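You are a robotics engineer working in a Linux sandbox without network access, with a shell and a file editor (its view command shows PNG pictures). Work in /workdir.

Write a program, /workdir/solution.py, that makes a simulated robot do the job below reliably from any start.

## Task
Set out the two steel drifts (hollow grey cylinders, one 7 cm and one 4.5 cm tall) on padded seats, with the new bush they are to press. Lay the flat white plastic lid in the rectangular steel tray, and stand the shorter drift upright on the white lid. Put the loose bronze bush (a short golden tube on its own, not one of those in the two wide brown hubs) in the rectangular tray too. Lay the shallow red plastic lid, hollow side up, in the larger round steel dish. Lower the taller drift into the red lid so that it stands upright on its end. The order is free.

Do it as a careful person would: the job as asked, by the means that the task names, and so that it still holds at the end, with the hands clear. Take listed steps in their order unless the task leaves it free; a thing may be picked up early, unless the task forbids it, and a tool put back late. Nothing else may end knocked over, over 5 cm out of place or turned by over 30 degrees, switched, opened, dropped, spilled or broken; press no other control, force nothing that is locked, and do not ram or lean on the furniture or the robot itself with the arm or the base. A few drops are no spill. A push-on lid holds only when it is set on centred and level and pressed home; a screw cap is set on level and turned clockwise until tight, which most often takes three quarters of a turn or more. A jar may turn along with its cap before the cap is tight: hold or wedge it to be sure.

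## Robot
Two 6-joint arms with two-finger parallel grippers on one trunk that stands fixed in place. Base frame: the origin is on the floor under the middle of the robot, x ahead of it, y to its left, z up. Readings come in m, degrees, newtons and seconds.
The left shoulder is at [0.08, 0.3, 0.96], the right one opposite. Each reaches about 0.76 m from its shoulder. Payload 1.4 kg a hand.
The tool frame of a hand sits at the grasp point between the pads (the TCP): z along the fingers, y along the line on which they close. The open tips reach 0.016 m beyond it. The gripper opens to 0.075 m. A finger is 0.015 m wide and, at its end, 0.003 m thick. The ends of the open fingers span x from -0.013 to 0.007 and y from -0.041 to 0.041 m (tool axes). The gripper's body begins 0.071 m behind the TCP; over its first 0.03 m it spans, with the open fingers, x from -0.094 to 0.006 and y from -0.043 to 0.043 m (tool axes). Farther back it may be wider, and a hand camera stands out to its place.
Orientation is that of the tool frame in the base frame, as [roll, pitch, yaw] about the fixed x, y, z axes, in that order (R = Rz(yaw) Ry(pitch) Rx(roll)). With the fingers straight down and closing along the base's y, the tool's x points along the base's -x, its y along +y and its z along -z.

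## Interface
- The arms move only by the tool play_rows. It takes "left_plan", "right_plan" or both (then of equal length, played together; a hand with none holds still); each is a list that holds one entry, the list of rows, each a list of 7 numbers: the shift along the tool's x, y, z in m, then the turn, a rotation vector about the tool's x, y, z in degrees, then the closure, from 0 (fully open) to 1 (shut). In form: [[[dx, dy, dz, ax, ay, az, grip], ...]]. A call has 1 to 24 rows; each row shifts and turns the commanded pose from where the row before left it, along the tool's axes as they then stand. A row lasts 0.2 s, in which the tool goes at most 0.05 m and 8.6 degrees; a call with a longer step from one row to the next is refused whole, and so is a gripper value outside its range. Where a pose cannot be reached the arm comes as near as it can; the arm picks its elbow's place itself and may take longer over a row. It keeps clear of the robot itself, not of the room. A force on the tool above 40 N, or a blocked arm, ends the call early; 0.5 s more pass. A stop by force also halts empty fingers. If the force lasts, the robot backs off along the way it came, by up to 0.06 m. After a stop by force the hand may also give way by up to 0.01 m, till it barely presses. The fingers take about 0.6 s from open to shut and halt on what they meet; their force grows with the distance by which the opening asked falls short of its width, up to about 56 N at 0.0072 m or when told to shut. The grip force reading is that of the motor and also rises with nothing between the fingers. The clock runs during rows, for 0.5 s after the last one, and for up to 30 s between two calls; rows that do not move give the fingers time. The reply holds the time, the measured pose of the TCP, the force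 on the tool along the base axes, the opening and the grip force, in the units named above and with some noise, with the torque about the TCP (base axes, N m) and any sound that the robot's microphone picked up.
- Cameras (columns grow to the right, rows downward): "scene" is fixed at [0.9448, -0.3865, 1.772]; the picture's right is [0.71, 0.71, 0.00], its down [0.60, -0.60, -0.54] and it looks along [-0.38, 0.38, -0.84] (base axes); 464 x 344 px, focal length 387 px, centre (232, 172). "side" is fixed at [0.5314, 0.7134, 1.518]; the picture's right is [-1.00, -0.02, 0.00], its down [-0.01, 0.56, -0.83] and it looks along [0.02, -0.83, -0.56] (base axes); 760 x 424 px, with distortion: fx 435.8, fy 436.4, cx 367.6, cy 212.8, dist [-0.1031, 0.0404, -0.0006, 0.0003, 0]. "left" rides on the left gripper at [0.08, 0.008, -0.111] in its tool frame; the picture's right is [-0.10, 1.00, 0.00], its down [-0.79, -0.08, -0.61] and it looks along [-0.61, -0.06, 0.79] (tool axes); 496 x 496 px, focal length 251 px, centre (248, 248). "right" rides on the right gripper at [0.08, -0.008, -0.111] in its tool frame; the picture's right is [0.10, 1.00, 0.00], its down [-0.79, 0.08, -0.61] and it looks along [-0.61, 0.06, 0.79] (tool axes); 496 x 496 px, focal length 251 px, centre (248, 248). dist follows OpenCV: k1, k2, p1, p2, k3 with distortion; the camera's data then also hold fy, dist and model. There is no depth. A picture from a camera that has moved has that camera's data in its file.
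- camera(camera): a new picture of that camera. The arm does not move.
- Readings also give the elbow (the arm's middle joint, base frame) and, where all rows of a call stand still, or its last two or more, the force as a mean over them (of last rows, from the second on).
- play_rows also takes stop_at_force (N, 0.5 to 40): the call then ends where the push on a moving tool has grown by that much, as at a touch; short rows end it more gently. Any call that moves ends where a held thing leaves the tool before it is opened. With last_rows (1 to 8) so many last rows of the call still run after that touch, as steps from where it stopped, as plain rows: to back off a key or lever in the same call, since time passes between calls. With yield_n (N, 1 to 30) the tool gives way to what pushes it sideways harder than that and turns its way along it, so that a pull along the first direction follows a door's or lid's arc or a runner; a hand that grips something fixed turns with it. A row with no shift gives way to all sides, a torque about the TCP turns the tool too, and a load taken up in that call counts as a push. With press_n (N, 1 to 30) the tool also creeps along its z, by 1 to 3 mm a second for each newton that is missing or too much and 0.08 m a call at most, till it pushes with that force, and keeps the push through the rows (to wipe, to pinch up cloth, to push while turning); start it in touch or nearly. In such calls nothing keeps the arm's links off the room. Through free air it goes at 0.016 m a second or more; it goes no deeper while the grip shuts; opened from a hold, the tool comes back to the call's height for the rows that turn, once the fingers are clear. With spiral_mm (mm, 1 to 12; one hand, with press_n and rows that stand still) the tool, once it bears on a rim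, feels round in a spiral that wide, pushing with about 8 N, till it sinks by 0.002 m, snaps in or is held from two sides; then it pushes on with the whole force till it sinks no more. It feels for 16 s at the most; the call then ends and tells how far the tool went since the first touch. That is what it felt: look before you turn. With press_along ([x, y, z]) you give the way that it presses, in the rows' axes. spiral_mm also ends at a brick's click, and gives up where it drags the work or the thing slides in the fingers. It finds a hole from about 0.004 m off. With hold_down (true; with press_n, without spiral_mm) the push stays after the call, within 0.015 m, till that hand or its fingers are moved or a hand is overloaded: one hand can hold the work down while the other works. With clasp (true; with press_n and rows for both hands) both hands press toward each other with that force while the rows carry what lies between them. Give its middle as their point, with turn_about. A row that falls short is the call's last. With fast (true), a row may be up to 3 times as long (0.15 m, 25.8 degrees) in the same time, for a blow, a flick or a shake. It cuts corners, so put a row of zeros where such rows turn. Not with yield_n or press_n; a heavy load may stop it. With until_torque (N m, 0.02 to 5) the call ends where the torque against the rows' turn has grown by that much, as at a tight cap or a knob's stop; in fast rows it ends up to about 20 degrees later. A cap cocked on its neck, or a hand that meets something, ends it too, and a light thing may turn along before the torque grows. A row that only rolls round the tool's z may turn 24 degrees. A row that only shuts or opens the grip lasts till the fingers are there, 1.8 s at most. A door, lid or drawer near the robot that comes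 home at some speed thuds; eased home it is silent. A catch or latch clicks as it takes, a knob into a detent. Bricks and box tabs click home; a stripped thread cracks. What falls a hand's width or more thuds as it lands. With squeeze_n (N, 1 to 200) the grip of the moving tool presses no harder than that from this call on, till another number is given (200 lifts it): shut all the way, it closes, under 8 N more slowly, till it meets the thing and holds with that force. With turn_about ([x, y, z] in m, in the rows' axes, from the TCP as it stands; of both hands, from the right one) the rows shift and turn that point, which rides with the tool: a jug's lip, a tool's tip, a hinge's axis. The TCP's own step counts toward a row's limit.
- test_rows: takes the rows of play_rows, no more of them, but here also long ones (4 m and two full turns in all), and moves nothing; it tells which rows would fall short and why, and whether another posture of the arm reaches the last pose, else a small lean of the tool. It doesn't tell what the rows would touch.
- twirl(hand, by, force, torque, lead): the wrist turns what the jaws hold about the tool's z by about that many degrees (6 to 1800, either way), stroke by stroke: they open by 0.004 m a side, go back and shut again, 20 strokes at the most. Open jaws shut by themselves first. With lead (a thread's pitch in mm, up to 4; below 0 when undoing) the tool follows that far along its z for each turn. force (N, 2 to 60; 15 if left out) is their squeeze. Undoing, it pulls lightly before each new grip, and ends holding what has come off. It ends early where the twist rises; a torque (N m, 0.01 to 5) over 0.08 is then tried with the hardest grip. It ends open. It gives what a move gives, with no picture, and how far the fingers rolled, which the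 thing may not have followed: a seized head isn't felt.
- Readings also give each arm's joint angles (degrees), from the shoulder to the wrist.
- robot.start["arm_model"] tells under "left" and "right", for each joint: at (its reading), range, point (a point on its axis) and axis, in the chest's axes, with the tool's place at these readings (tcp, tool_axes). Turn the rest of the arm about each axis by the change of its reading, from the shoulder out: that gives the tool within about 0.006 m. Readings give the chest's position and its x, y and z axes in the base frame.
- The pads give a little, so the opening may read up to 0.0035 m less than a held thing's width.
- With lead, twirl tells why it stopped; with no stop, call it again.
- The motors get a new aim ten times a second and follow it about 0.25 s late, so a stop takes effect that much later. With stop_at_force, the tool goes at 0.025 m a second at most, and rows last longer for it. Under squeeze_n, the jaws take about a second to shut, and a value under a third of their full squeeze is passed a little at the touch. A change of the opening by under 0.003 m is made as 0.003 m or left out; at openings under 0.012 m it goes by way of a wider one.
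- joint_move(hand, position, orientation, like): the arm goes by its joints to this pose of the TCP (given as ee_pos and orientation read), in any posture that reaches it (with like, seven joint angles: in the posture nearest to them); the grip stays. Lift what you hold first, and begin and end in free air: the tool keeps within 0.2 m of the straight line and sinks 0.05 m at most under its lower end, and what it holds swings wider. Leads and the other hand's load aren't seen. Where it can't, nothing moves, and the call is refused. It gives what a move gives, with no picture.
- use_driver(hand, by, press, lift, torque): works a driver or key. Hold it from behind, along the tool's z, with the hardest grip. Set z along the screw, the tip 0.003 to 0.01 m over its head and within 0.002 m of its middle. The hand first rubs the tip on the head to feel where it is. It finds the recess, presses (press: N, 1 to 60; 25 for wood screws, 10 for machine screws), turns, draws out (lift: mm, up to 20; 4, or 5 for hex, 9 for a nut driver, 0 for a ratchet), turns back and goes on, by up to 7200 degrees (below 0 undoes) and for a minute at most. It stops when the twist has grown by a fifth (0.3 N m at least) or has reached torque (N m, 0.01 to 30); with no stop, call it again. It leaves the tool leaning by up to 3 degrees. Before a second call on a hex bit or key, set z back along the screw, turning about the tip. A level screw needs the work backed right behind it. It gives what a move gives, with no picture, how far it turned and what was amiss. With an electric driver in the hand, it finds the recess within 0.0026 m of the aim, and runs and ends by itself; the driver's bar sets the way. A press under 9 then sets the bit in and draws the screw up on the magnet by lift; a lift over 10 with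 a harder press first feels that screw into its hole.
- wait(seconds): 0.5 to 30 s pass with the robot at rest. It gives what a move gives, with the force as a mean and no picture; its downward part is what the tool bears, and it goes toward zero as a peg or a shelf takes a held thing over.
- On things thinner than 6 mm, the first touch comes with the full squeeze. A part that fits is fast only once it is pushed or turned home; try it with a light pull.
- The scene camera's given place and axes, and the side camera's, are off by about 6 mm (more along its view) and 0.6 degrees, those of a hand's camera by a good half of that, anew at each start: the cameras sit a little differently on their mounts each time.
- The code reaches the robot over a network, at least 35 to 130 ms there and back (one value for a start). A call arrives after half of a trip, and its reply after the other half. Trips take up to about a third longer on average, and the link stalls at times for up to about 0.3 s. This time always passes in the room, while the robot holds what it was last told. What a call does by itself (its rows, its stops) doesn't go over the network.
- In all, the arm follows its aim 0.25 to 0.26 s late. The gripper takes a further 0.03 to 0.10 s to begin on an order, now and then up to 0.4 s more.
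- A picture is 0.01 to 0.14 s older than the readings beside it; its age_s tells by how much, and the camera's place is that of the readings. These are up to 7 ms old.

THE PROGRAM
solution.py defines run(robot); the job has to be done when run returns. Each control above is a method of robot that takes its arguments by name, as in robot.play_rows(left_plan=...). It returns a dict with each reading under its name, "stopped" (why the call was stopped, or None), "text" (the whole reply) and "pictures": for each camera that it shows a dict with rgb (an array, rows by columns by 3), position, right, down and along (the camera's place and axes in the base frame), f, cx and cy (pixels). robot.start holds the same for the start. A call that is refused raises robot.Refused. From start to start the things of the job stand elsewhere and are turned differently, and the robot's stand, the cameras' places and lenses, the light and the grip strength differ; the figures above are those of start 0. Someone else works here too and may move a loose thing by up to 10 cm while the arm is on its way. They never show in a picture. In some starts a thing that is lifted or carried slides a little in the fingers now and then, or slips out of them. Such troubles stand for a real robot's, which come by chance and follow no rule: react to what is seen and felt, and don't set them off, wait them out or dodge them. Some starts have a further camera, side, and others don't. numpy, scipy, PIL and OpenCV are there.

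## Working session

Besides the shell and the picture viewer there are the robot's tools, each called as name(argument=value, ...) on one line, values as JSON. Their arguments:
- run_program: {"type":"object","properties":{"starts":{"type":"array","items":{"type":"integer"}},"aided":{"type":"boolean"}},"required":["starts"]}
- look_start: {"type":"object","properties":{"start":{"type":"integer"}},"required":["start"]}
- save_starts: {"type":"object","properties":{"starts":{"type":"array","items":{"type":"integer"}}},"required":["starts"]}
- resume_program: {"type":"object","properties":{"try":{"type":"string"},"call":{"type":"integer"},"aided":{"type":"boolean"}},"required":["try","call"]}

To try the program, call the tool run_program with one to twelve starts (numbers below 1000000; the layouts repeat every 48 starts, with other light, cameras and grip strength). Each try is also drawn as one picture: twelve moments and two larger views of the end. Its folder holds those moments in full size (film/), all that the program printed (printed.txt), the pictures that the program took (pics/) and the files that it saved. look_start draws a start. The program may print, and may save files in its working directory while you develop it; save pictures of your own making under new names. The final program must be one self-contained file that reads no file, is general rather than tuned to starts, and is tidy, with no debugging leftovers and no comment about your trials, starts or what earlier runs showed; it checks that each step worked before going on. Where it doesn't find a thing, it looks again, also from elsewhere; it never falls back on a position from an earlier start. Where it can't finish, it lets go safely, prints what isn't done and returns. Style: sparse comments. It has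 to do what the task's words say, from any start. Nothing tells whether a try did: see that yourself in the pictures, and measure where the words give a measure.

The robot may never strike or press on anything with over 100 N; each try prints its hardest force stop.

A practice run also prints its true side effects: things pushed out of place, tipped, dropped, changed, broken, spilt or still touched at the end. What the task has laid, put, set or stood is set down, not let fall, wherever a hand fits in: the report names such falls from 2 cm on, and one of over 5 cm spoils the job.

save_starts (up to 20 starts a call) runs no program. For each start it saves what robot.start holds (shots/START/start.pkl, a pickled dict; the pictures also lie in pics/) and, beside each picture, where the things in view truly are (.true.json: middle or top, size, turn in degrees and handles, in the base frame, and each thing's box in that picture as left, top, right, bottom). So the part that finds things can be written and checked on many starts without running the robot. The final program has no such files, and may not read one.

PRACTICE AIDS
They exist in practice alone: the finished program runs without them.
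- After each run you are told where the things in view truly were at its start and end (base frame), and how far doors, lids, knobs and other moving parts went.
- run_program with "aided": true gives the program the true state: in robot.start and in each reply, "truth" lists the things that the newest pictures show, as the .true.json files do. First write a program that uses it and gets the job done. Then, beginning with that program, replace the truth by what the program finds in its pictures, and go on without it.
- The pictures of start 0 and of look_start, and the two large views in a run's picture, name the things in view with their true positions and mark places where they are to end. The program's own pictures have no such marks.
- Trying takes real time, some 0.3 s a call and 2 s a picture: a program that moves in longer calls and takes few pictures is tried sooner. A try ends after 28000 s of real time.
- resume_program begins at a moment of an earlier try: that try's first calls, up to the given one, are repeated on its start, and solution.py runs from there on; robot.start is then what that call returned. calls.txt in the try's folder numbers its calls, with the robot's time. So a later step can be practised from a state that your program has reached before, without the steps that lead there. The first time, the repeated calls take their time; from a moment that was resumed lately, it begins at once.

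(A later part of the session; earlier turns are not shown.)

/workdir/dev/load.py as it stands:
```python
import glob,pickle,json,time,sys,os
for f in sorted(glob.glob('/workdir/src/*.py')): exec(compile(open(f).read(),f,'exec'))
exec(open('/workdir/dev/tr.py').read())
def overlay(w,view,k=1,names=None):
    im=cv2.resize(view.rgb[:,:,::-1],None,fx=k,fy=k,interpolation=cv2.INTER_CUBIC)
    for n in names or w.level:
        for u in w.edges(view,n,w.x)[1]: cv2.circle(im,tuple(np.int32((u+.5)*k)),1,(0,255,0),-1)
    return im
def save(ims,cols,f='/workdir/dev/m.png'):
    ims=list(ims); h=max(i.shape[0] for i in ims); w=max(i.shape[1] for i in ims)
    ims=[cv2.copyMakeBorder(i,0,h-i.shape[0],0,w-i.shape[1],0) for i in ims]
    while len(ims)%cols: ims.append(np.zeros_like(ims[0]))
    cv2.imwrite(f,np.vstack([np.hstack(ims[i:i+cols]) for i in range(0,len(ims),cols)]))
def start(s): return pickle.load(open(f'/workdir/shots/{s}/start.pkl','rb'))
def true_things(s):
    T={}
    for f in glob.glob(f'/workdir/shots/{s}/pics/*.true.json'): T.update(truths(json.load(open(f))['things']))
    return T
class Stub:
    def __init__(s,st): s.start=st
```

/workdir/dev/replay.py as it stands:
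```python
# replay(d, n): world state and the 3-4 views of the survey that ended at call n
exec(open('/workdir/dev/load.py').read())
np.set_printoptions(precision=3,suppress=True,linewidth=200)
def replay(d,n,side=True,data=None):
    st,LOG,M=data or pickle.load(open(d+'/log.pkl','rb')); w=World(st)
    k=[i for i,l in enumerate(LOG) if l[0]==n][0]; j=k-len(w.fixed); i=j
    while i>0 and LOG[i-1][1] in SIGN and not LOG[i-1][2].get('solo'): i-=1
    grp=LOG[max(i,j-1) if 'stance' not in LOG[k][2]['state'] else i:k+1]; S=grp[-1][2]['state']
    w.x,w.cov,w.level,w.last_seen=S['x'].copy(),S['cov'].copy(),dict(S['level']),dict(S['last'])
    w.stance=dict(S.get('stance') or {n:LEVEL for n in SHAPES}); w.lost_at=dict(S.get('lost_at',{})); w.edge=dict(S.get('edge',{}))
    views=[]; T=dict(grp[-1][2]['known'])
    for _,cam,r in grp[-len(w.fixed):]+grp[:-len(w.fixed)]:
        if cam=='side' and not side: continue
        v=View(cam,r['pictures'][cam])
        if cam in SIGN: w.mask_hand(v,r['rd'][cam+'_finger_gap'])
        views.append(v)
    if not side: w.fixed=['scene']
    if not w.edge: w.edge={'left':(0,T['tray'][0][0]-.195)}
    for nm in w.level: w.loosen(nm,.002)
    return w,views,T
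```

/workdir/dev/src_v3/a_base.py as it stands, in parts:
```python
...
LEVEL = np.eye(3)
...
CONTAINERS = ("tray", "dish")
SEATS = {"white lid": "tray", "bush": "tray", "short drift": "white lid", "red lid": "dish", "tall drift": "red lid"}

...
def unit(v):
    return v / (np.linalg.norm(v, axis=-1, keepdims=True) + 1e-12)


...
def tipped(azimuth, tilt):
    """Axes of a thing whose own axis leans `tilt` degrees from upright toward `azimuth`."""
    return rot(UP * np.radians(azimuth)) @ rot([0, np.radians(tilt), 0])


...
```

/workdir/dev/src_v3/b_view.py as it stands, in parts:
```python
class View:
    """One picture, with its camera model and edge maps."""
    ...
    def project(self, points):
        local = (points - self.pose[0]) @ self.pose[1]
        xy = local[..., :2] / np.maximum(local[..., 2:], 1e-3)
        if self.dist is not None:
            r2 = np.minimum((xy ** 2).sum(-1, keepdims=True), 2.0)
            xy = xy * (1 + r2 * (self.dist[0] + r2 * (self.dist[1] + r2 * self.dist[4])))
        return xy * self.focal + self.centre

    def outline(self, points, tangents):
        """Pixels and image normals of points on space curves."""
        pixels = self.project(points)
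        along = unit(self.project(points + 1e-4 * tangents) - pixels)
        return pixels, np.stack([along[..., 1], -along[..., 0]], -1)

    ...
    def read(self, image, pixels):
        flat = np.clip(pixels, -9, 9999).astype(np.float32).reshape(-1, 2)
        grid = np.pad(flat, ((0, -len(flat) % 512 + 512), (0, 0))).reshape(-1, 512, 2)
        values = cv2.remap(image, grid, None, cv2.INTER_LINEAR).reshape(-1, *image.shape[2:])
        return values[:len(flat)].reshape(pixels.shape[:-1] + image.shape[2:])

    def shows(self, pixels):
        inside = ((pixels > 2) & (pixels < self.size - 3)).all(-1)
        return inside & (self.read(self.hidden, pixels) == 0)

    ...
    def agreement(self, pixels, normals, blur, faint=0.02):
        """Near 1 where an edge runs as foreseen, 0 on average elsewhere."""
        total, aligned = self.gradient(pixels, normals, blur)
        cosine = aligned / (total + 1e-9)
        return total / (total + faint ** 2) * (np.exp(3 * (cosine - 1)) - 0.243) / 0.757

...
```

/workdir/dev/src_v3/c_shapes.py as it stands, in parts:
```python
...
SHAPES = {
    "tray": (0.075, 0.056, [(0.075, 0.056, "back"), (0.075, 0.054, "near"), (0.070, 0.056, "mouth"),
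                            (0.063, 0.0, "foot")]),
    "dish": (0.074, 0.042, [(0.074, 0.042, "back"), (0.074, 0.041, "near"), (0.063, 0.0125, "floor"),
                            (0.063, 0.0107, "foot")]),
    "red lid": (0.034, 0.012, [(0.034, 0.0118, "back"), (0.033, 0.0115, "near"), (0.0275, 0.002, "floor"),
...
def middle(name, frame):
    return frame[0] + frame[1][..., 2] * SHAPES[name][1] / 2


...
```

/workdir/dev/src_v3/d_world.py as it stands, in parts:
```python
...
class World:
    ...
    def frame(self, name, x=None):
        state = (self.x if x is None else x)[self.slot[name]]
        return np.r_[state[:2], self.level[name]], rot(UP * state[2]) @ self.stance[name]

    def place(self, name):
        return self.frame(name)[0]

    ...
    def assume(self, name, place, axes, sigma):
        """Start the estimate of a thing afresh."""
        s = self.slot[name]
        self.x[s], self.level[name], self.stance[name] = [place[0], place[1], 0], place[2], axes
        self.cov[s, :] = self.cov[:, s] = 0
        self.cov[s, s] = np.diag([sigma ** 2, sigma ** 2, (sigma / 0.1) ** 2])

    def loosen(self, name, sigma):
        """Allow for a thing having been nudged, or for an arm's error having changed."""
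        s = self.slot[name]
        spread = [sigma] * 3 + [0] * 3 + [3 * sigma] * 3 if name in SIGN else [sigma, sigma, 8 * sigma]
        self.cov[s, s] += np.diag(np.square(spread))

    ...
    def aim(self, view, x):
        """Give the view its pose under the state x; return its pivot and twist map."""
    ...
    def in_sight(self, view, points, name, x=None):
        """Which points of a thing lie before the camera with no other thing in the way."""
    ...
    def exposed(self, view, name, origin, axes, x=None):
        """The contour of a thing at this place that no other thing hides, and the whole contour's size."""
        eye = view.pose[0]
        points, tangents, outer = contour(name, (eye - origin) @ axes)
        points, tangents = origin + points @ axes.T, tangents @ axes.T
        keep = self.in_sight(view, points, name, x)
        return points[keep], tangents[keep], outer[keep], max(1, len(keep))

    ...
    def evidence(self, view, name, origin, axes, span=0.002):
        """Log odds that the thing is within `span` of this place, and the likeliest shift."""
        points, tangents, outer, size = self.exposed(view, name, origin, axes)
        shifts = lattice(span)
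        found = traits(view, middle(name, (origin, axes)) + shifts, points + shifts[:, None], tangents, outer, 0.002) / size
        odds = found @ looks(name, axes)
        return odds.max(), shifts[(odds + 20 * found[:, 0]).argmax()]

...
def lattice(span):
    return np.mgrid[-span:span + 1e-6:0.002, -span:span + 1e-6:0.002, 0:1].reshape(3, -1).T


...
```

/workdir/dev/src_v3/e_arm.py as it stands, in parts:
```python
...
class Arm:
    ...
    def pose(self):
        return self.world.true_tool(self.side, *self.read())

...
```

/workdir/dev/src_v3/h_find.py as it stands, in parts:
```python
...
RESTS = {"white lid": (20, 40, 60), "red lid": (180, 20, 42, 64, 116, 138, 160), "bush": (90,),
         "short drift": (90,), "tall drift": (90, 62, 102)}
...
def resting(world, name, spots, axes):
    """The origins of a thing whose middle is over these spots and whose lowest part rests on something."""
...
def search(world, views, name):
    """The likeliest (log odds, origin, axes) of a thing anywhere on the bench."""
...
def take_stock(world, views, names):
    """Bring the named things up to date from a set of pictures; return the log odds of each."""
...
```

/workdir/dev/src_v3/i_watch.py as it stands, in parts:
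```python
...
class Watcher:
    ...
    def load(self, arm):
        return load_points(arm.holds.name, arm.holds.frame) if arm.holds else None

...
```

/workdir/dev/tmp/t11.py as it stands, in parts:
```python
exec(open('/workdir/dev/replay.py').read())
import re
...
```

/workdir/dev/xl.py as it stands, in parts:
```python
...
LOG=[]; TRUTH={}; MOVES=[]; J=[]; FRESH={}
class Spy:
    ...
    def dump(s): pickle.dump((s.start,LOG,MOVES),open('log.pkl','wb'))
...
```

```bash
cd /workdir; cat > /tmp/u5.py <<'E'
# true poses of fallen drifts in the saved cases + aligned world, pickled for feature work
exec(open('/workdir/dev/replay.py').read())
ims=[]; out={}
for f in sorted(glob.glob('/tmp/cs/*.pkl')):
    n=int(f[:-4].split('_')[-1]); data=pickle.load(open(f,'rb')); w,views,T=replay('',n,side=False,data=data)
    lost=[k for k in w.lost_at if 'drift' in k and T[k][3][2]>.8][-1:]
    if not lost or list(w.lost_at)[-1]!=lost[0] and '021_25' not in f: continue
    nm=lost[0] if '021_25' not in f else 'tall drift'
    for p in w.lost_at.values():
        for o in w.level:
            if np.linalg.norm((w.place(o)-p)[:2])<.15: w.loosen(o,.008)
    take_stock(w,views,[]); views=[v for v in views if v.aligned]
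    off=np.median([(middle(k,w.frame(k))-T[k][3])*[1,1,0] for k in w.level],0); c=T[nm][3]+off; tilt=T[nm][2]
    for k in ('red lid','white lid'):
        if k not in w.level and not T[k][2] and T[k][3][2]<.925: w.assume(k,resting(w,k,T[k][3]+off,LEVEL),LEVEL,.002)
    def ev(a):
        ax=tipped(a,tilt); o=c-ax[:,2]*SHAPES[nm][1]/2; r=[w.evidence(v,nm,o,ax,.004) for v in views]; return sum(x[0] for x in r),a,np.mean([x[1] for x in r],0)
    b=max((ev(a) for a in range(0,360,5 if tilt%180>3 else 360)),key=first); ax=tipped(b[1],tilt); o=c+b[2]-ax[:,2]*SHAPES[nm][1]/2
    out[os.path.basename(f)[:-4]]=(nm,c+b[2],b[1],tilt,off); print(f[8:-4],nm,np.round(c,3),b[1],tilt,'%.0f'%b[0],len(views),flush=True)
    w.assume(nm,o,ax,.002); v=views[0]; k=3; im=overlay(w,v,k,[nm]); u=(np.clip(v.project(c),0,v.size)*k).astype(int); im=cv2.copyMakeBorder(im,80,80,80,80,0); im=im[u[1]:u[1]+160,u[0]:u[0]+160].copy(); cv2.putText(im,f[8:-4],(3,12),0,.45,(0,0,255)); ims.append(im)
pickle.dump(out,open('/tmp/true_poses.pkl','wb')); save(ims,9)
E
rm -f dev/m.png; OMP_NUM_THREADS=1 python3 /tmp/u5.py
```

```text
021_23_123 short drift [ 0.629 -0.075  0.926] 0 0 13 5
021_23_225 tall drift [0.667 0.087 0.93 ] 0 90 4 5
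021_25_307 tall drift [0.749 0.087 0.938] 320 98 26 9
021_26_149 short drift [ 0.588 -0.035  0.918] 65 90 24 5
021_26_246 tall drift [0.537 0.142 0.916] 290 90 22 5
021_27_125 short drift [ 0.682 -0.074  0.926] 0 0 12 5
021_27_279 tall drift [0.682 0.104 0.945] 155 59 23 5
021_28_152 short drift [ 0.577 -0.15   0.918] 200 90 22 5
021_28_214 tall drift [ 0.62  -0.032  0.916] 270 90 20 5
021_29_140 short drift [ 0.664 -0.07   0.93 ] 140 12 18 5
021_29_261 tall drift [0.631 0.095 0.946] 180 56 27 5
021_30_150 tall drift [0.591 0.177 0.935] 0 0 27 5
021_30_253 short drift [0.633 0.163 0.918] 75 90 15 5
021_31_169 short drift [ 0.571 -0.122  0.918] 55 90 20 5
025_35_200 tall drift [0.715 0.092 0.945] 10 69 14 5
026_0_213 tall drift [0.717 0.052 0.929] 115 90 10 5
026_10_122 short drift [ 0.558 -0.051  0.922] 0 0 29 5
026_10_190 tall drift [0.686 0.068 0.929] 355 90 -10 5
026_12_127 short drift [ 0.745 -0.123  0.931] 0 180 27 5
026_12_198 tall drift [0.725 0.067 0.93 ] 335 90 6 5
026_14_125 short drift [ 0.636 -0.064  0.931] 145 58 11 5
026_14_197 tall drift [0.692 0.09  0.938] 0 104 19 5
026_20_127 short drift [ 0.667 -0.141  0.931] 0 0 23 5
026_2_211 tall drift [0.685 0.06  0.939] 340 80 13 5
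026_36_141 short drift [ 0.55  -0.072  0.926] 0 0 25 5
026_36_210 tall drift [0.526 0.094 0.946] 180 56 30 5
026_6_129 tall drift [0.725 0.077 0.939] 280 80 11 5
026_8_125 short drift [ 0.641 -0.06   0.926] 0 0 15 5
026_8_195 tall drift [0.686 0.2   0.939] 20 81 9 5
026_9_132 tall drift [0.694 0.169 0.93 ] 15 90 1 5
026_9_169 short drift [ 0.722 -0.018  0.929] 125 11 22 5
```

View /workdir/dev/m.png

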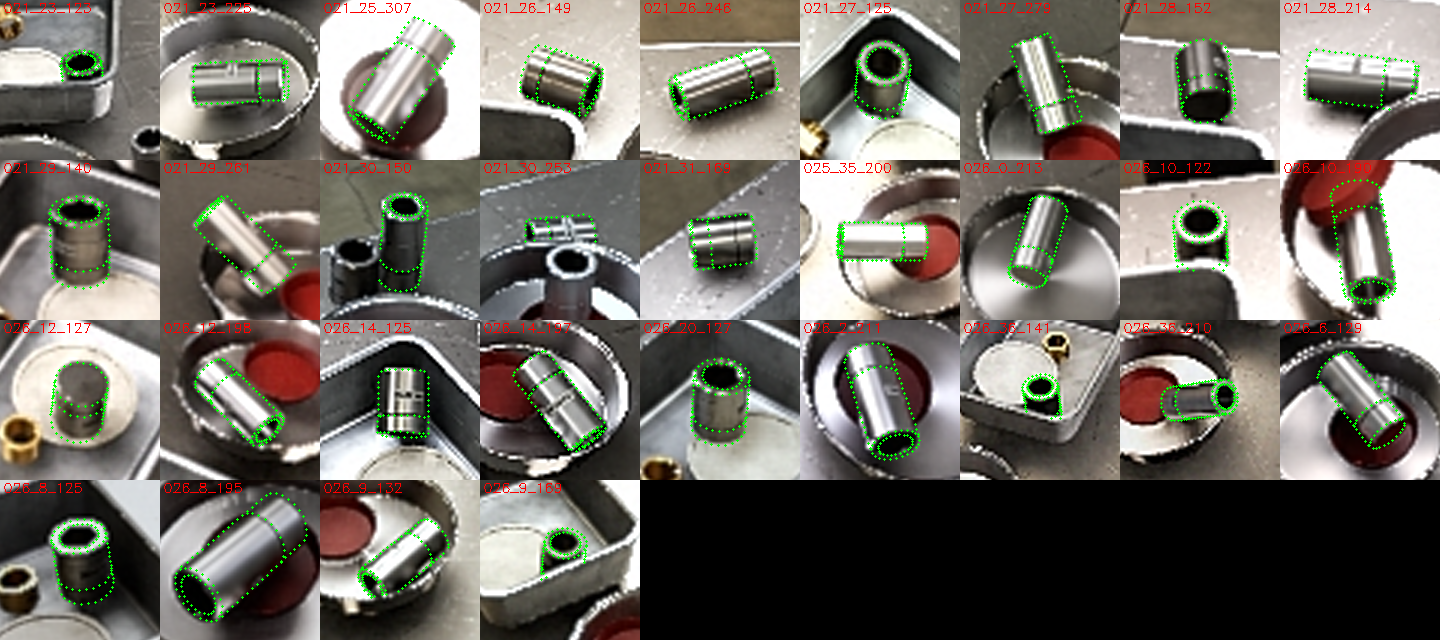

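```bash
cd /workdir; cat > /tmp/u6.py <<'E'
exec(open('/workdir/dev/replay.py').read())
TP=pickle.load(open('/tmp/true_poses.pkl','rb'))
def case(key,lids=True):
    n=int(key.split('_')[-1]); w,views,T=replay('',n,side=False,data=pickle.load(open(f'/tmp/cs/{key}.pkl','rb')))
    for p in w.lost_at.values():
        for o in w.level:
            if np.linalg.norm((w.place(o)-p)[:2])<.15: w.loosen(o,.008)
    take_stock(w,views,[]); nm,c,a,t,off=TP[key]
    for k in ('red lid','white lid'):
        if lids and k not in w.level and not T[k][2] and T[k][3][2]<.925: w.assume(k,resting(w,k,T[k][3]+off,LEVEL),LEVEL,.002)
    ax=tipped(a,t); return w,views,T,nm,c-ax[:,2]*SHAPES[nm][1]/2,ax
if sys.argv[0].endswith('u6.py'):
  ims=[]
  for key in sys.argv[1:]:
    w,views,T,nm,o,ax=case(key); sc=[w.evidence(v,nm,o,ax,.004)[0] for v in views]; w.assume(nm,o,ax,.002); c=middle(nm,(o,ax))
    for v,s in zip(views,sc):
        k=3 if v.name=='scene' else min(3,np.linalg.norm(c-v.pose[0])*8); im=overlay(w,v,k,[nm,'dish']); u=(np.clip(v.project(c),0,v.size)*k).astype(int); im=cv2.copyMakeBorder(im,140,140,140,140,0); im=im[u[1]:u[1]+280,u[0]:u[0]+280].copy(); cv2.putText(im,'%s %.1f %s'%(key,s,v.aligned),(3,12),0,.45,(0,0,255)); ims.append(im)
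  save(ims,5)
E
rm -f dev/m.png; OMP_NUM_THREADS=1 python3 /tmp/u6.py 021_23_225 026_9_132 026_12_198 026_8_195
```

```text
(no output)
```

View /workdir/dev/m.png

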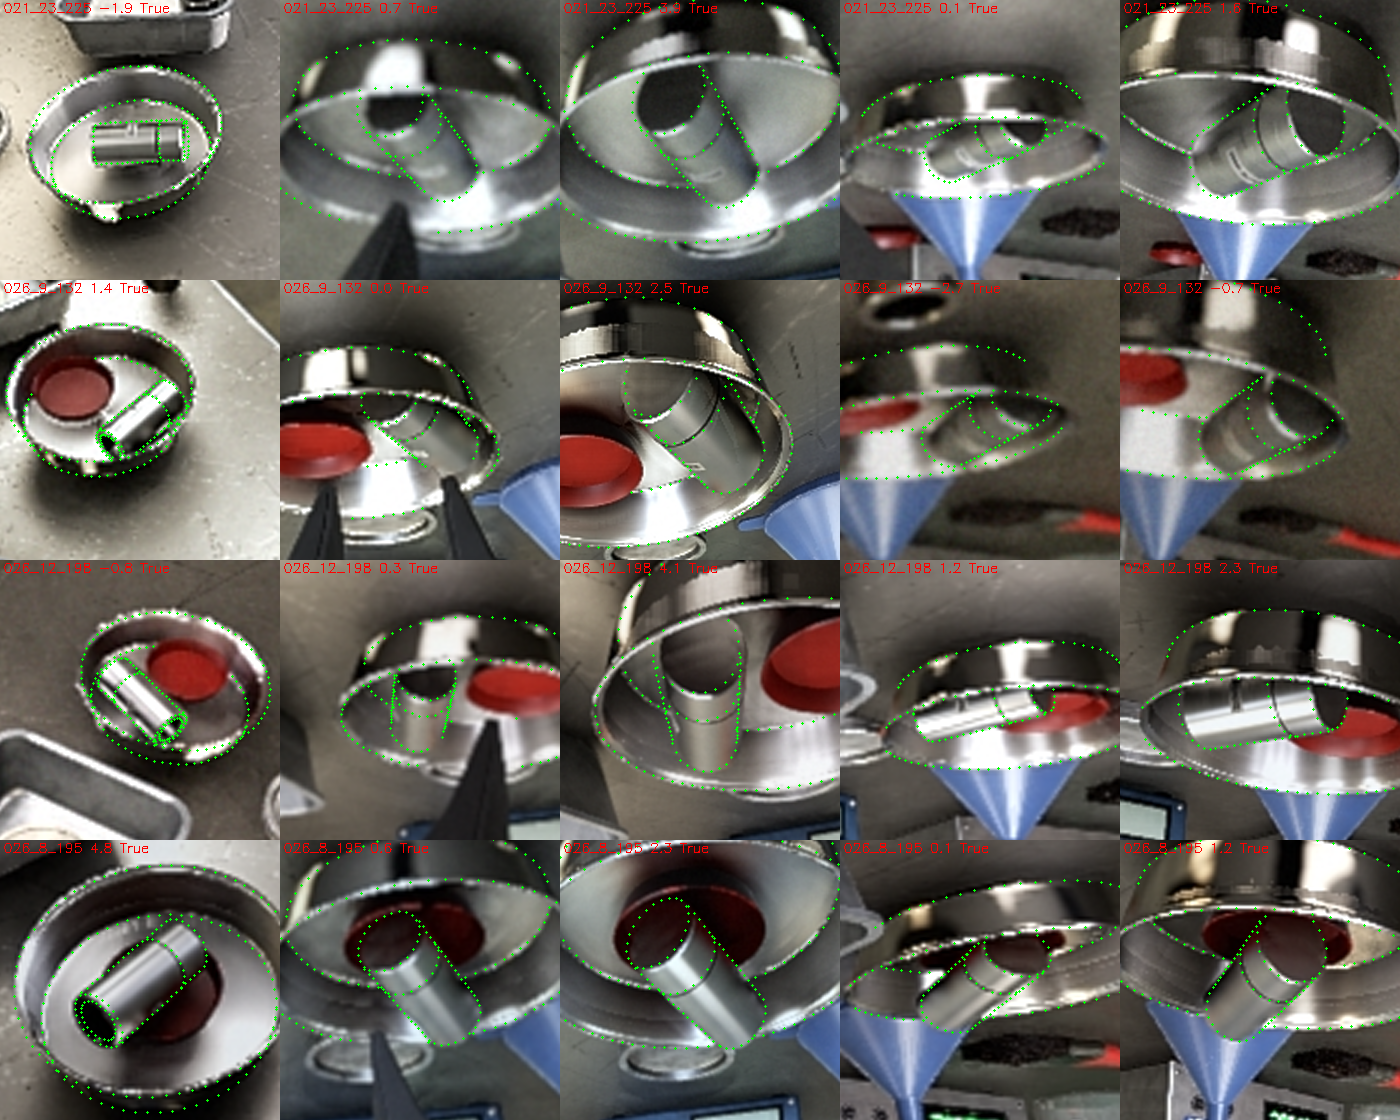

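```bash
cd /workdir; cat > /tmp/u7.py <<'E'
# candidates (true + hard negatives) and their features per view and shift
exec(open('/tmp/u6.py').read().split("if sys.argv[0]")[0])
RESTS['tall drift']=(90,79,68,57,102); RESTS['short drift']=(90,60,180)
def stances(name,fallen): return [(0,0)]+[(a,t) for t in RESTS[name] for a in ([0] if t==180 else range(0,360,15))]
_t=View.tensor
def tensor(s,blur):
    if not isinstance(blur,tuple): return _t(s,blur)
    if blur not in s.tensors: s.tensors[blur]=cv2.GaussianBlur(_t(s,blur[0]),(0,0),blur[1])
    return s.tensors[blur]
View.tensor=tensor
def flank(name,eye):
    r,h,_=SHAPES[name]; half=np.arccos(min(1,r/np.hypot(*eye[:2]))); a=np.arctan2(eye[1],eye[0])+half*np.array([-.55,-.3,-.1,.1,.3,.55])
    p=np.array([[r*np.cos(b),r*np.sin(b),z*h] for b in a for z in (.12,.42,.55,.7,.87)]); return p[abs(unit(eye-p)[:,2])<.92]
VAR=[1.0,(0.8,1.0),(0.8,1.8),(1.5,1.5)]
def feats(w,v,nm,o,ax,masked):
    pts,tg,outer,size=w.exposed(v,nm,o,ax); sh=lattice(.004); F=[]
    fl=o+flank(nm,(v.pose[0]-o)@ax)@ax.T; fl=fl[w.in_sight(v,fl,nm)]; z=(pts-o)@ax[:,2]
    side=abs(tg@ax[:,2])>.9; gro=~side&(abs(z/SHAPES[nm][1]-.28)<.02); 
    P=np.vstack([pts,fl]); Tg=np.vstack([tg,np.tile(ax[:,2],(len(fl),1))]); kind=np.r_[np.where(side,0,np.where(gro,2,1)),np.full(len(fl),3)]
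    u,nr=v.outline(P+sh[:,None],Tg); seen=v.shows(u); free=seen&(v.read(masked,u)==0)
    K=(kind[:,None]==np.arange(4))/np.array([size,size,size,30.])
    for m in (seen,free):
        F.append(np.stack([(v.agreement(u,nr,b,f)*m)@K for b in VAR for f in (.02,.007)]+[m@K],1))
    return np.stack(F,1).astype(np.float32) # shift, mask, variant, kind
def masks(w,v):
    m=np.zeros_like(v.hidden)
    for n in w.level:
        p,t,_,_=w.exposed(v,n,*w.frame(n))
        for a,b in zip(v.project(p-.005*t),v.project(p+.005*t)):
            if abs(a).max()<2000 and abs(b).max()<2000: cv2.line(m,tuple(np.int32(a+.5)),tuple(np.int32(b+.5)),255,3)
    return m
for key in list(TP)[int(sys.argv[1])::2]:
    t0=time.time(); w,views,T,nm,o,ax=case(key); views=[v for v in views if v.aligned]; c=middle(nm,(o,ax))
    search(w,views,nm); C=[(1,o,ax)]
    for od,sp,st in w.finds:
        a=tipped(*st); oo=resting(w,nm,sp,a)
        if np.linalg.norm(middle(nm,(oo,a))-c)>.02 or abs(a[:,2]@ax[:,2])<.8: C.append((0,oo,a))
    M=[masks(w,v) for v in views]
    pickle.dump([(l,oo,a,np.stack([feats(w,v,nm,oo,a,m) for v,m in zip(views,M)])) for l,oo,a in C],open(f'/tmp/cs/{key}.ft','wb'))
    print(key,len(C),'%.0fs'%(time.time()-t0),[(round(float(f[0])),f[2],int(np.linalg.norm((f[1]-c)[:2])*1e3)) for f in w.finds[:3]],TP[key][2:4],flush=True)
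E
export OMP_NUM_THREADS=1; python3 /tmp/u7.py 0 > /tmp/o0.txt 2>&1 & python3 /tmp/u7.py 1 > /tmp/o1.txt 2>&1; wait; cat /tmp/o0.txt /tmp/o1.txt | sort
```

```text
021_23_123 23 14s [(6, (0, 180), 0), (1, (0, 90), 81), (0, (0, 0), 500)] (0, 0)
021_23_225 30 27s [(5, (90, 90), 301), (4, (97, 90), 346), (4, (0, 0), 387)] (0, 90)
021_25_307 30 38s [(14, (90, 90), 238), (13, (87, 90), 236), (12, (270, 90), 239)] (320, 98)
021_26_149 20 15s [(25, (64, 90), 1), (23, (63, 90), 0), (17, (243, 90), 0)] (65, 90)
021_26_246 26 27s [(23, (292, 90), 0), (22, (293, 90), 0), (18, (112, 90), 0)] (290, 90)
021_27_125 22 12s [(11, (0, 0), 0), (6, (0, 180), 2), (3, (304, 90), 6)] (0, 0)
021_27_279 26 26s [(19, (154, 57), 3), (18, (157, 57), 3), (9, (142, 68), 11)] (155, 59)
021_28_152 20 14s [(22, (199, 90), 0), (22, (198, 90), 0), (21, (22, 90), 0)] (200, 90)
021_28_214 27 28s [(20, (270, 90), 0), (16, (90, 90), 0), (10, (19, 90), 130)] (270, 90)
021_29_140 24 15s [(4, (4, 90), 433), (3, (15, 90), 429), (0, (0, 0), 355)] (140, 12)
021_29_261 27 24s [(26, (176, 53), 2), (26, (154, 57), 12), (23, (169, 57), 5)] (180, 56)
021_30_150 29 27s [(27, (0, 0), 1), (5, (86, 90), 386), (5, (15, 90), 612)] (0, 0)
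021_30_253 19 13s [(14, (75, 90), 1), (12, (72, 90), 2), (10, (251, 90), 2)] (75, 90)
021_31_169 20 16s [(19, (53, 90), 1), (19, (52, 90), 1), (19, (236, 90), 0)] (55, 90)
025_35_200 30 24s [(8, (93, 90), 285), (8, (0, 0), 150), (8, (94, 90), 286)] (10, 69)
026_0_213 30 23s [(18, (0, 0), 203), (4, (0, 0), 287), (3, (0, 0), 306)] (115, 90)
026_10_122 22 15s [(27, (0, 0), 0), (19, (0, 180), 0), (7, (270, 90), 277)] (0, 0)
026_10_190 30 24s [(6, (90, 90), 322), (5, (274, 75), 255), (4, (0, 0), 451)] (355, 90)
026_12_127 22 13s [(29, (0, 0), 1), (22, (0, 180), 0), (2, (225, 90), 18)] (0, 180)
026_12_198 30 22s [(11, (0, 0), 199), (5, (15, 90), 532), (4, (8, 90), 540)] (335, 90)
026_14_125 24 14s [(3, (90, 90), 450), (2, (101, 90), 454), (1, (270, 90), 454)] (145, 58)
026_14_197 25 24s [(16, (-4, 102), 4), (10, (180, 79), 3), (9, (345, 102), 9)] (0, 104)
026_20_127 22 14s [(23, (0, 0), 0), (16, (0, 180), 2), (3, (90, 90), 473)] (0, 0)
026_2_211 30 24s [(12, (0, 0), 165), (9, (94, 90), 328), (8, (97, 90), 330)] (340, 80)
026_36_141 22 20s [(26, (0, 0), 0), (14, (0, 180), 0), (2, (180, 90), 428)] (0, 0)
026_36_210 27 30s [(27, (180, 57), 0), (25, (183, 57), 1), (24, (177, 57), 0)] (180, 56)
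026_6_129 30 28s [(4, (0, 0), 432), (4, (0, 0), 419), (3, (267, 90), 435)] (280, 80)
026_8_125 22 15s [(15, (0, 0), 1), (11, (0, 180), 0), (3, (15, 90), 513)] (0, 0)
026_8_195 30 28s [(7, (90, 90), 290), (5, (97, 90), 286), (5, (180, 68), 264)] (20, 81)
026_9_132 30 28s [(4, (0, 0), 395), (3, (270, 90), 245), (2, (0, 0), 352)] (15, 90)
026_9_169 24 14s [(2, (0, 90), 187), (2, (172, 60), 83), (0, (30, 90), 34)] (125, 11)
```

```bash
cd /workdir; cat > /tmp/u8.py <<'E'
import pickle,glob,numpy as np
from scipy.optimize import minimize
np.set_printoptions(precision=1,suppress=True,linewidth=200)
TP=pickle.load(open('/tmp/true_poses.pkl','rb'))
D={k:pickle.load(open(f'/tmp/cs/{k}.ft','rb')) for k in TP if k!='026_10_190'}
skip=('026_0_213','026_12_198','026_2_211')  # the other drift stands unexplained in these
X=[];Y=[];K=[]
for k,C in D.items():
    for l,o,a,F in C:
        if not l and k.startswith('026') and TP[k][0]=='tall drift' and abs(a[2,2])>.9 and o[1]<-.03 and o[0]>.6: continue
        X.append(F[:5]);Y.append(l);K.append(k)
X=np.array(X);Y=np.array(Y);K=np.array(K); print(X.shape)
def design(mask,var,fvar,split):
    e=X[:,:,:,mask,var]; f=X[:,:,:,mask,fvar][...,3]; s=X[:,:,:,mask,-1]
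    cols=[e[...,0],e[...,1],e[...,2]] if split else [e[...,:3].sum(-1)]
    cols+=[s[...,:3].sum(-1)]
    if fvar is not None and fvar>=0: cols+=[f,s[...,3]]
    return np.stack(cols,-1)
def train(Z):
    w=np.zeros(Z.shape[-1]); w[0]=20; w[1:3]=20 if Z.shape[-1] in (4,6) and SPLIT else w[1:3]
    for it in range(5):
        b=(Z@w).argmax(2); S=np.take_along_axis(Z,b[:,:,None,None],2)[:,:,0].sum(1)
        def L(w):
            m=(S@w)*(2*Y-1); return (np.logaddexp(0,-m*.5)*np.where(Y,8,1)).sum()+.002*w@w
        w=minimize(L,w).x
    s=(Z@w).max(2).sum(1); mg=np.array([s[(K==k)&(Y==1)][0]-s[(K==k)&(Y==0)].max() for k in D])
    return w,L(w),s,mg
for mask in (0,1):
  for var,fvar,SPLIT in [(0,-1,0),(0,0,0),(0,1,0),(2,-1,0),(2,3,0),(2,5,0),(2,7,0),(3,3,0),(4,5,0),(0,5,0),(0,5,1),(2,5,1),(3,5,1)]:
    w,l,s,mg=train(design(mask,var,fvar,SPLIT)); print(mask,var,fvar,SPLIT,w,'loss %.0f'%l,'pos',np.sort(s[Y==1])[:4],'neg',np.sort(s[Y==0])[-4:],'margins',np.sort(mg)[:5])
E
python3 /tmp/u8.py
```

```text
(725, 5, 25, 2, 9, 4)
0 0 -1 0 [18.9 -6.3] loss 240 pos [-6.6 -5.1 -2.1 -1.6] neg [3.6 4.3 4.9 5.1] margins [-7.4 -7.2 -3.9 -2.4 -2.2]
0 0 0 0 [16.5 -5.9  2.9 -0.7] loss 210 pos [-7.6 -5.6 -0.   0.8] neg [3.  3.1 4.  4.4] margins [-7.9 -7.1 -1.1 -0.8  0.7]
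0 0 1 0 [16.4 -5.9  2.8 -0.8] loss 207 pos [-7.9 -5.7  0.1  0.6] neg [3.1 3.2 4.1 4.5] margins [-8.2 -7.  -0.6 -0.5  0.6]
0 2 -1 0 [14.3 -3.8] loss 319 pos [-5.9 -4.7 -4.  -3.2] neg [2.7 3.5 4.4 4.5] margins [-7.5 -6.4 -6.3 -5.2 -4. ]
0 2 3 0 [12.5 -2.9  2.6 -1.4] loss 274 pos [-7.5 -5.8 -1.7 -1. ] neg [3.8 3.8 4.3 4.5] margins [-8.4 -8.2 -4.2 -3.1 -1.1]
0 2 5 0 [12.9 -3.1  1.8 -0.9] loss 299 pos [-7.1 -5.7 -3.  -2.3] neg [3.  3.1 4.5 4.5] margins [-8.8 -7.3 -5.5 -4.1 -1.9]
0 2 7 0 [12.9 -3.1  1.9 -1. ] loss 294 pos [-7.  -5.5 -2.7 -2.3] neg [3.2 3.3 4.6 4.6] margins [-8.6 -7.3 -5.1 -4.2 -1.8]
0 3 3 0 [11.5 -2.7  2.4 -1.3] loss 282 pos [-7.1 -5.5 -1.6 -0.9] neg [4.6 4.6 4.7 4.9] margins [-9.1 -7.1 -4.2 -3.7 -2.1]
0 4 5 0 [ 8.2 -0.8  2.  -1.4] loss 417 pos [-6.1 -5.8 -2.8 -2.6] neg [4.6 4.6 4.8 5.2] margins [-9.6 -7.3 -5.8 -5.1 -5.1]
0 0 5 0 [17.7 -6.1  1.4 -0.2] loss 231 pos [-7.2 -6.2 -1.5 -0.5] neg [3.1 3.4 4.8 4.9] margins [-8.6 -7.7 -2.7 -2.1 -0.3]
0 0 5 1 [ 9.7 20.5 14.3 -6.   3.6  0. ] loss 212 pos [-7.5 -5.2 -0.2 -0.2] neg [2.8 2.8 3.  4.4] margins [-8.  -7.9 -2.5 -2.1  0.8]
0 2 5 1 [ 2.9 17.9  4.5 -3.5  4.6 -0.5] loss 258 pos [-7.7 -4.8 -2.7 -0.6] neg [3.2 4.4 4.8 5.6] margins [-8.8 -7.8 -5.1 -3.  -1.1]
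0 3 5 1 [ 2.7 17.   7.5 -3.4  4.6 -0.5] loss 257 pos [-7.4 -4.8 -2.7 -0.6] neg [2.9 4.2 4.4 5.2] margins [-8.2 -7.6 -5.1 -3.  -0.9]
1 0 -1 0 [ 29.7 -10.7] loss 174 pos [-8.7 -3.9  2.   3.3] neg [2.9 2.9 3.8 5.5] margins [-11.5  -3.3  -0.3   0.1   1.8]
1 0 0 0 [ 27.  -10.2   2.7  -0.6] loss 165 pos [-8.4 -4.9  2.1  3.1] neg [2.1 3.  3.1 3.7] margins [-10.1  -3.3   1.4   1.8   1.8]
1 0 1 0 [ 26.8 -10.1   2.7  -0.7] loss 164 pos [-8.2 -5.1  2.   3.1] neg [2.1 3.2 3.2 3.6] margins [-9.6 -3.6  1.8  1.9  2.2]
1 2 -1 0 [26.9 -7.9] loss 226 pos [-6.4 -4.2 -1.7  0.9] neg [4.  4.1 4.2 7. ] margins [-10.1  -4.6  -3.8  -2.9  -1.5]
1 2 3 0 [23.8 -6.7  2.  -1. ] loss 214 pos [-6.8 -5.5 -0.5  0.2] neg [3.5 3.6 4.1 5.6] margins [-9.3 -4.8 -3.2 -1.  -0.4]
1 2 5 0 [25.  -6.9  1.1 -0.7] loss 222 pos [-6.9 -5.  -1.2  0.7] neg [3.6 4.1 4.1 6.3] margins [-9.9 -4.8 -3.8 -1.4 -0.8]
1 2 7 0 [24.8 -6.9  1.4 -0.8] loss 220 pos [-6.8 -5.1 -0.9  0.4] neg [3.7 4.  4.3 6.2] margins [-9.7 -4.8 -3.5 -1.2 -1.1]
1 3 3 0 [22.7 -6.7  1.4 -0.8] loss 225 pos [-6.9 -5.2 -0.8  0. ] neg [3.5 3.5 3.9 5.2] margins [-9.1 -3.7 -2.6 -1.1 -0.9]
1 4 5 0 [14.8 -2.2  1.7 -1.7] loss 351 pos [-6.7 -6.  -3.1 -2.8] neg [4.2 4.3 4.4 4.5] margins [-9.4 -6.1 -5.6 -4.4 -4.3]
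1 0 5 0 [ 28.8 -10.6   1.   -0. ] loss 172 pos [-9.1 -4.3  2.5  2.8] neg [2.5 2.8 3.7 4.6] margins [-11.4  -3.2   0.4   0.5   1.7]
1 0 5 1 [23.2 27.9 17.5 -9.3  2.  -0.4] loss 174 pos [-7.9 -4.8  2.   2.5] neg [2.8 3.  3.1 5.9] margins [-10.5  -4.3  -0.2   1.    1.9]
1 2 5 1 [17.7 24.7 25.1 -6.3  3.  -0.8] loss 220 pos [-6.6 -5.7 -0.1  0.5] neg [3.3 3.6 5.1 7. ] margins [-9.8 -5.8 -1.4 -1.1 -0.7]
1 3 5 1 [15.7 23.9 23.3 -6.2  3.  -0.7] loss 224 pos [-6.6 -5.7 -0.   0.4] neg [3.  3.2 4.7 6.9] margins [-9.7 -5.2 -1.5 -1.3 -0.4]
```

```bash
cd /workdir; cat > /tmp/cases.py <<'E'
exec(open('/workdir/dev/replay.py').read())
import re
for d in sorted(glob.glob('runs/'+sys.argv[1]+'_start*')):
    if not os.path.exists(d+'/out.txt'): continue
    t=open(d+'/out.txt').read(); ms=list(re.finditer(r'(?:DROP \d+ (\w+ ?\w*) \[|STOP \d+ .*left the tool).*?SURVEY (\d+)',t,re.S))
    if not ms: continue
    try: data=pickle.load(open(d+'/log.pkl','rb'))
    except Exception as e: print(d,'ERR'); continue
    for m in ms:
        n=int(m[2]); st,LOG,M=data; k=[i for i,l in enumerate(LOG) if l[0]==n][0]
        if not LOG[k][2]['state'].get('lost_at'): continue
        prev=int(re.findall(r'SURVEY (\d+)',t[:m.start()])[-1]); j=[i for i,l in enumerate(LOG) if l[0]==prev][0]
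        pickle.dump((st,LOG[max(0,k-14):k+1],[LOG[j-1],LOG[j],LOG[j+1]]),open('/tmp/cs/%s_%s_%d.pkl'%(d[5:8],d.split('start')[1],n),'wb'))
E
OMP_NUM_THREADS=1 python3 /tmp/cases.py '02[1-6]'; cat > /tmp/u9.py <<'E'
exec(open('/workdir/dev/replay.py').read())
ims=[]
for key in sys.argv[1:]:
    data=pickle.load(open(f'/tmp/cs/{key}.pkl','rb')); w,views,T=replay('',int(key.split('_')[-1]),side=False,data=data); v=views[0]; w.aim(v,w.x)
    old=View('scene',data[2][0][2]['pictures']['scene']); d=v.smooth-old.smooth; print(key,np.median(d,(0,1)),np.median(abs(d)),np.percentile(abs(d).max(2),[75,90,97]))
    c=abs(d-np.median(d,(0,1))).max(2); im=np.dstack([np.clip(c/.3*255,0,255).astype(np.uint8)]*3)
    u=v.project(T[list(w.lost_at)[-1]][3]).astype(int)
    for x in (v.rgb[:,:,::-1],im): x=cv2.copyMakeBorder(x,70,70,70,70,0); ims.append(cv2.resize(x[u[1]:u[1]+140,u[0]:u[0]+140],(260,260),interpolation=cv2.INTER_CUBIC))
save(ims,6)
E
rm -f dev/m.png; python3 /tmp/u9.py 021_23_225 026_9_132 026_12_198 026_8_195 025_35_200 026_14_125 026_9_169 021_29_140 026_6_129
```

```text
runs/024_start34 ERR
021_23_225 [0. 0. 0.] 0.004304409 [0.014 0.081 0.444]
026_9_132 [0.003 0.003 0.003] 0.008975387 [0.026 0.066 0.352]
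026_12_198 [-0.002 -0.002 -0.002] 0.009582996 [0.026 0.053 0.207]
026_8_195 [-0.009 -0.009 -0.009] 0.011555195 [0.024 0.087 0.693]
025_35_200 [0.003 0.003 0.004] 0.006099701 [0.017 0.053 0.307]
026_14_125 [0.004 0.004 0.004] 0.006697178 [0.017 0.036 0.15 ]
026_9_169 [0.002 0.002 0.002] 0.008411765 [0.024 0.053 0.171]
021_29_140 [-0. -0. -0.] 0.004851818 [0.014 0.041 0.197]
026_6_129 [-0.001 -0.001 -0.001] 0.003089428 [0.009 0.025 0.338]
```

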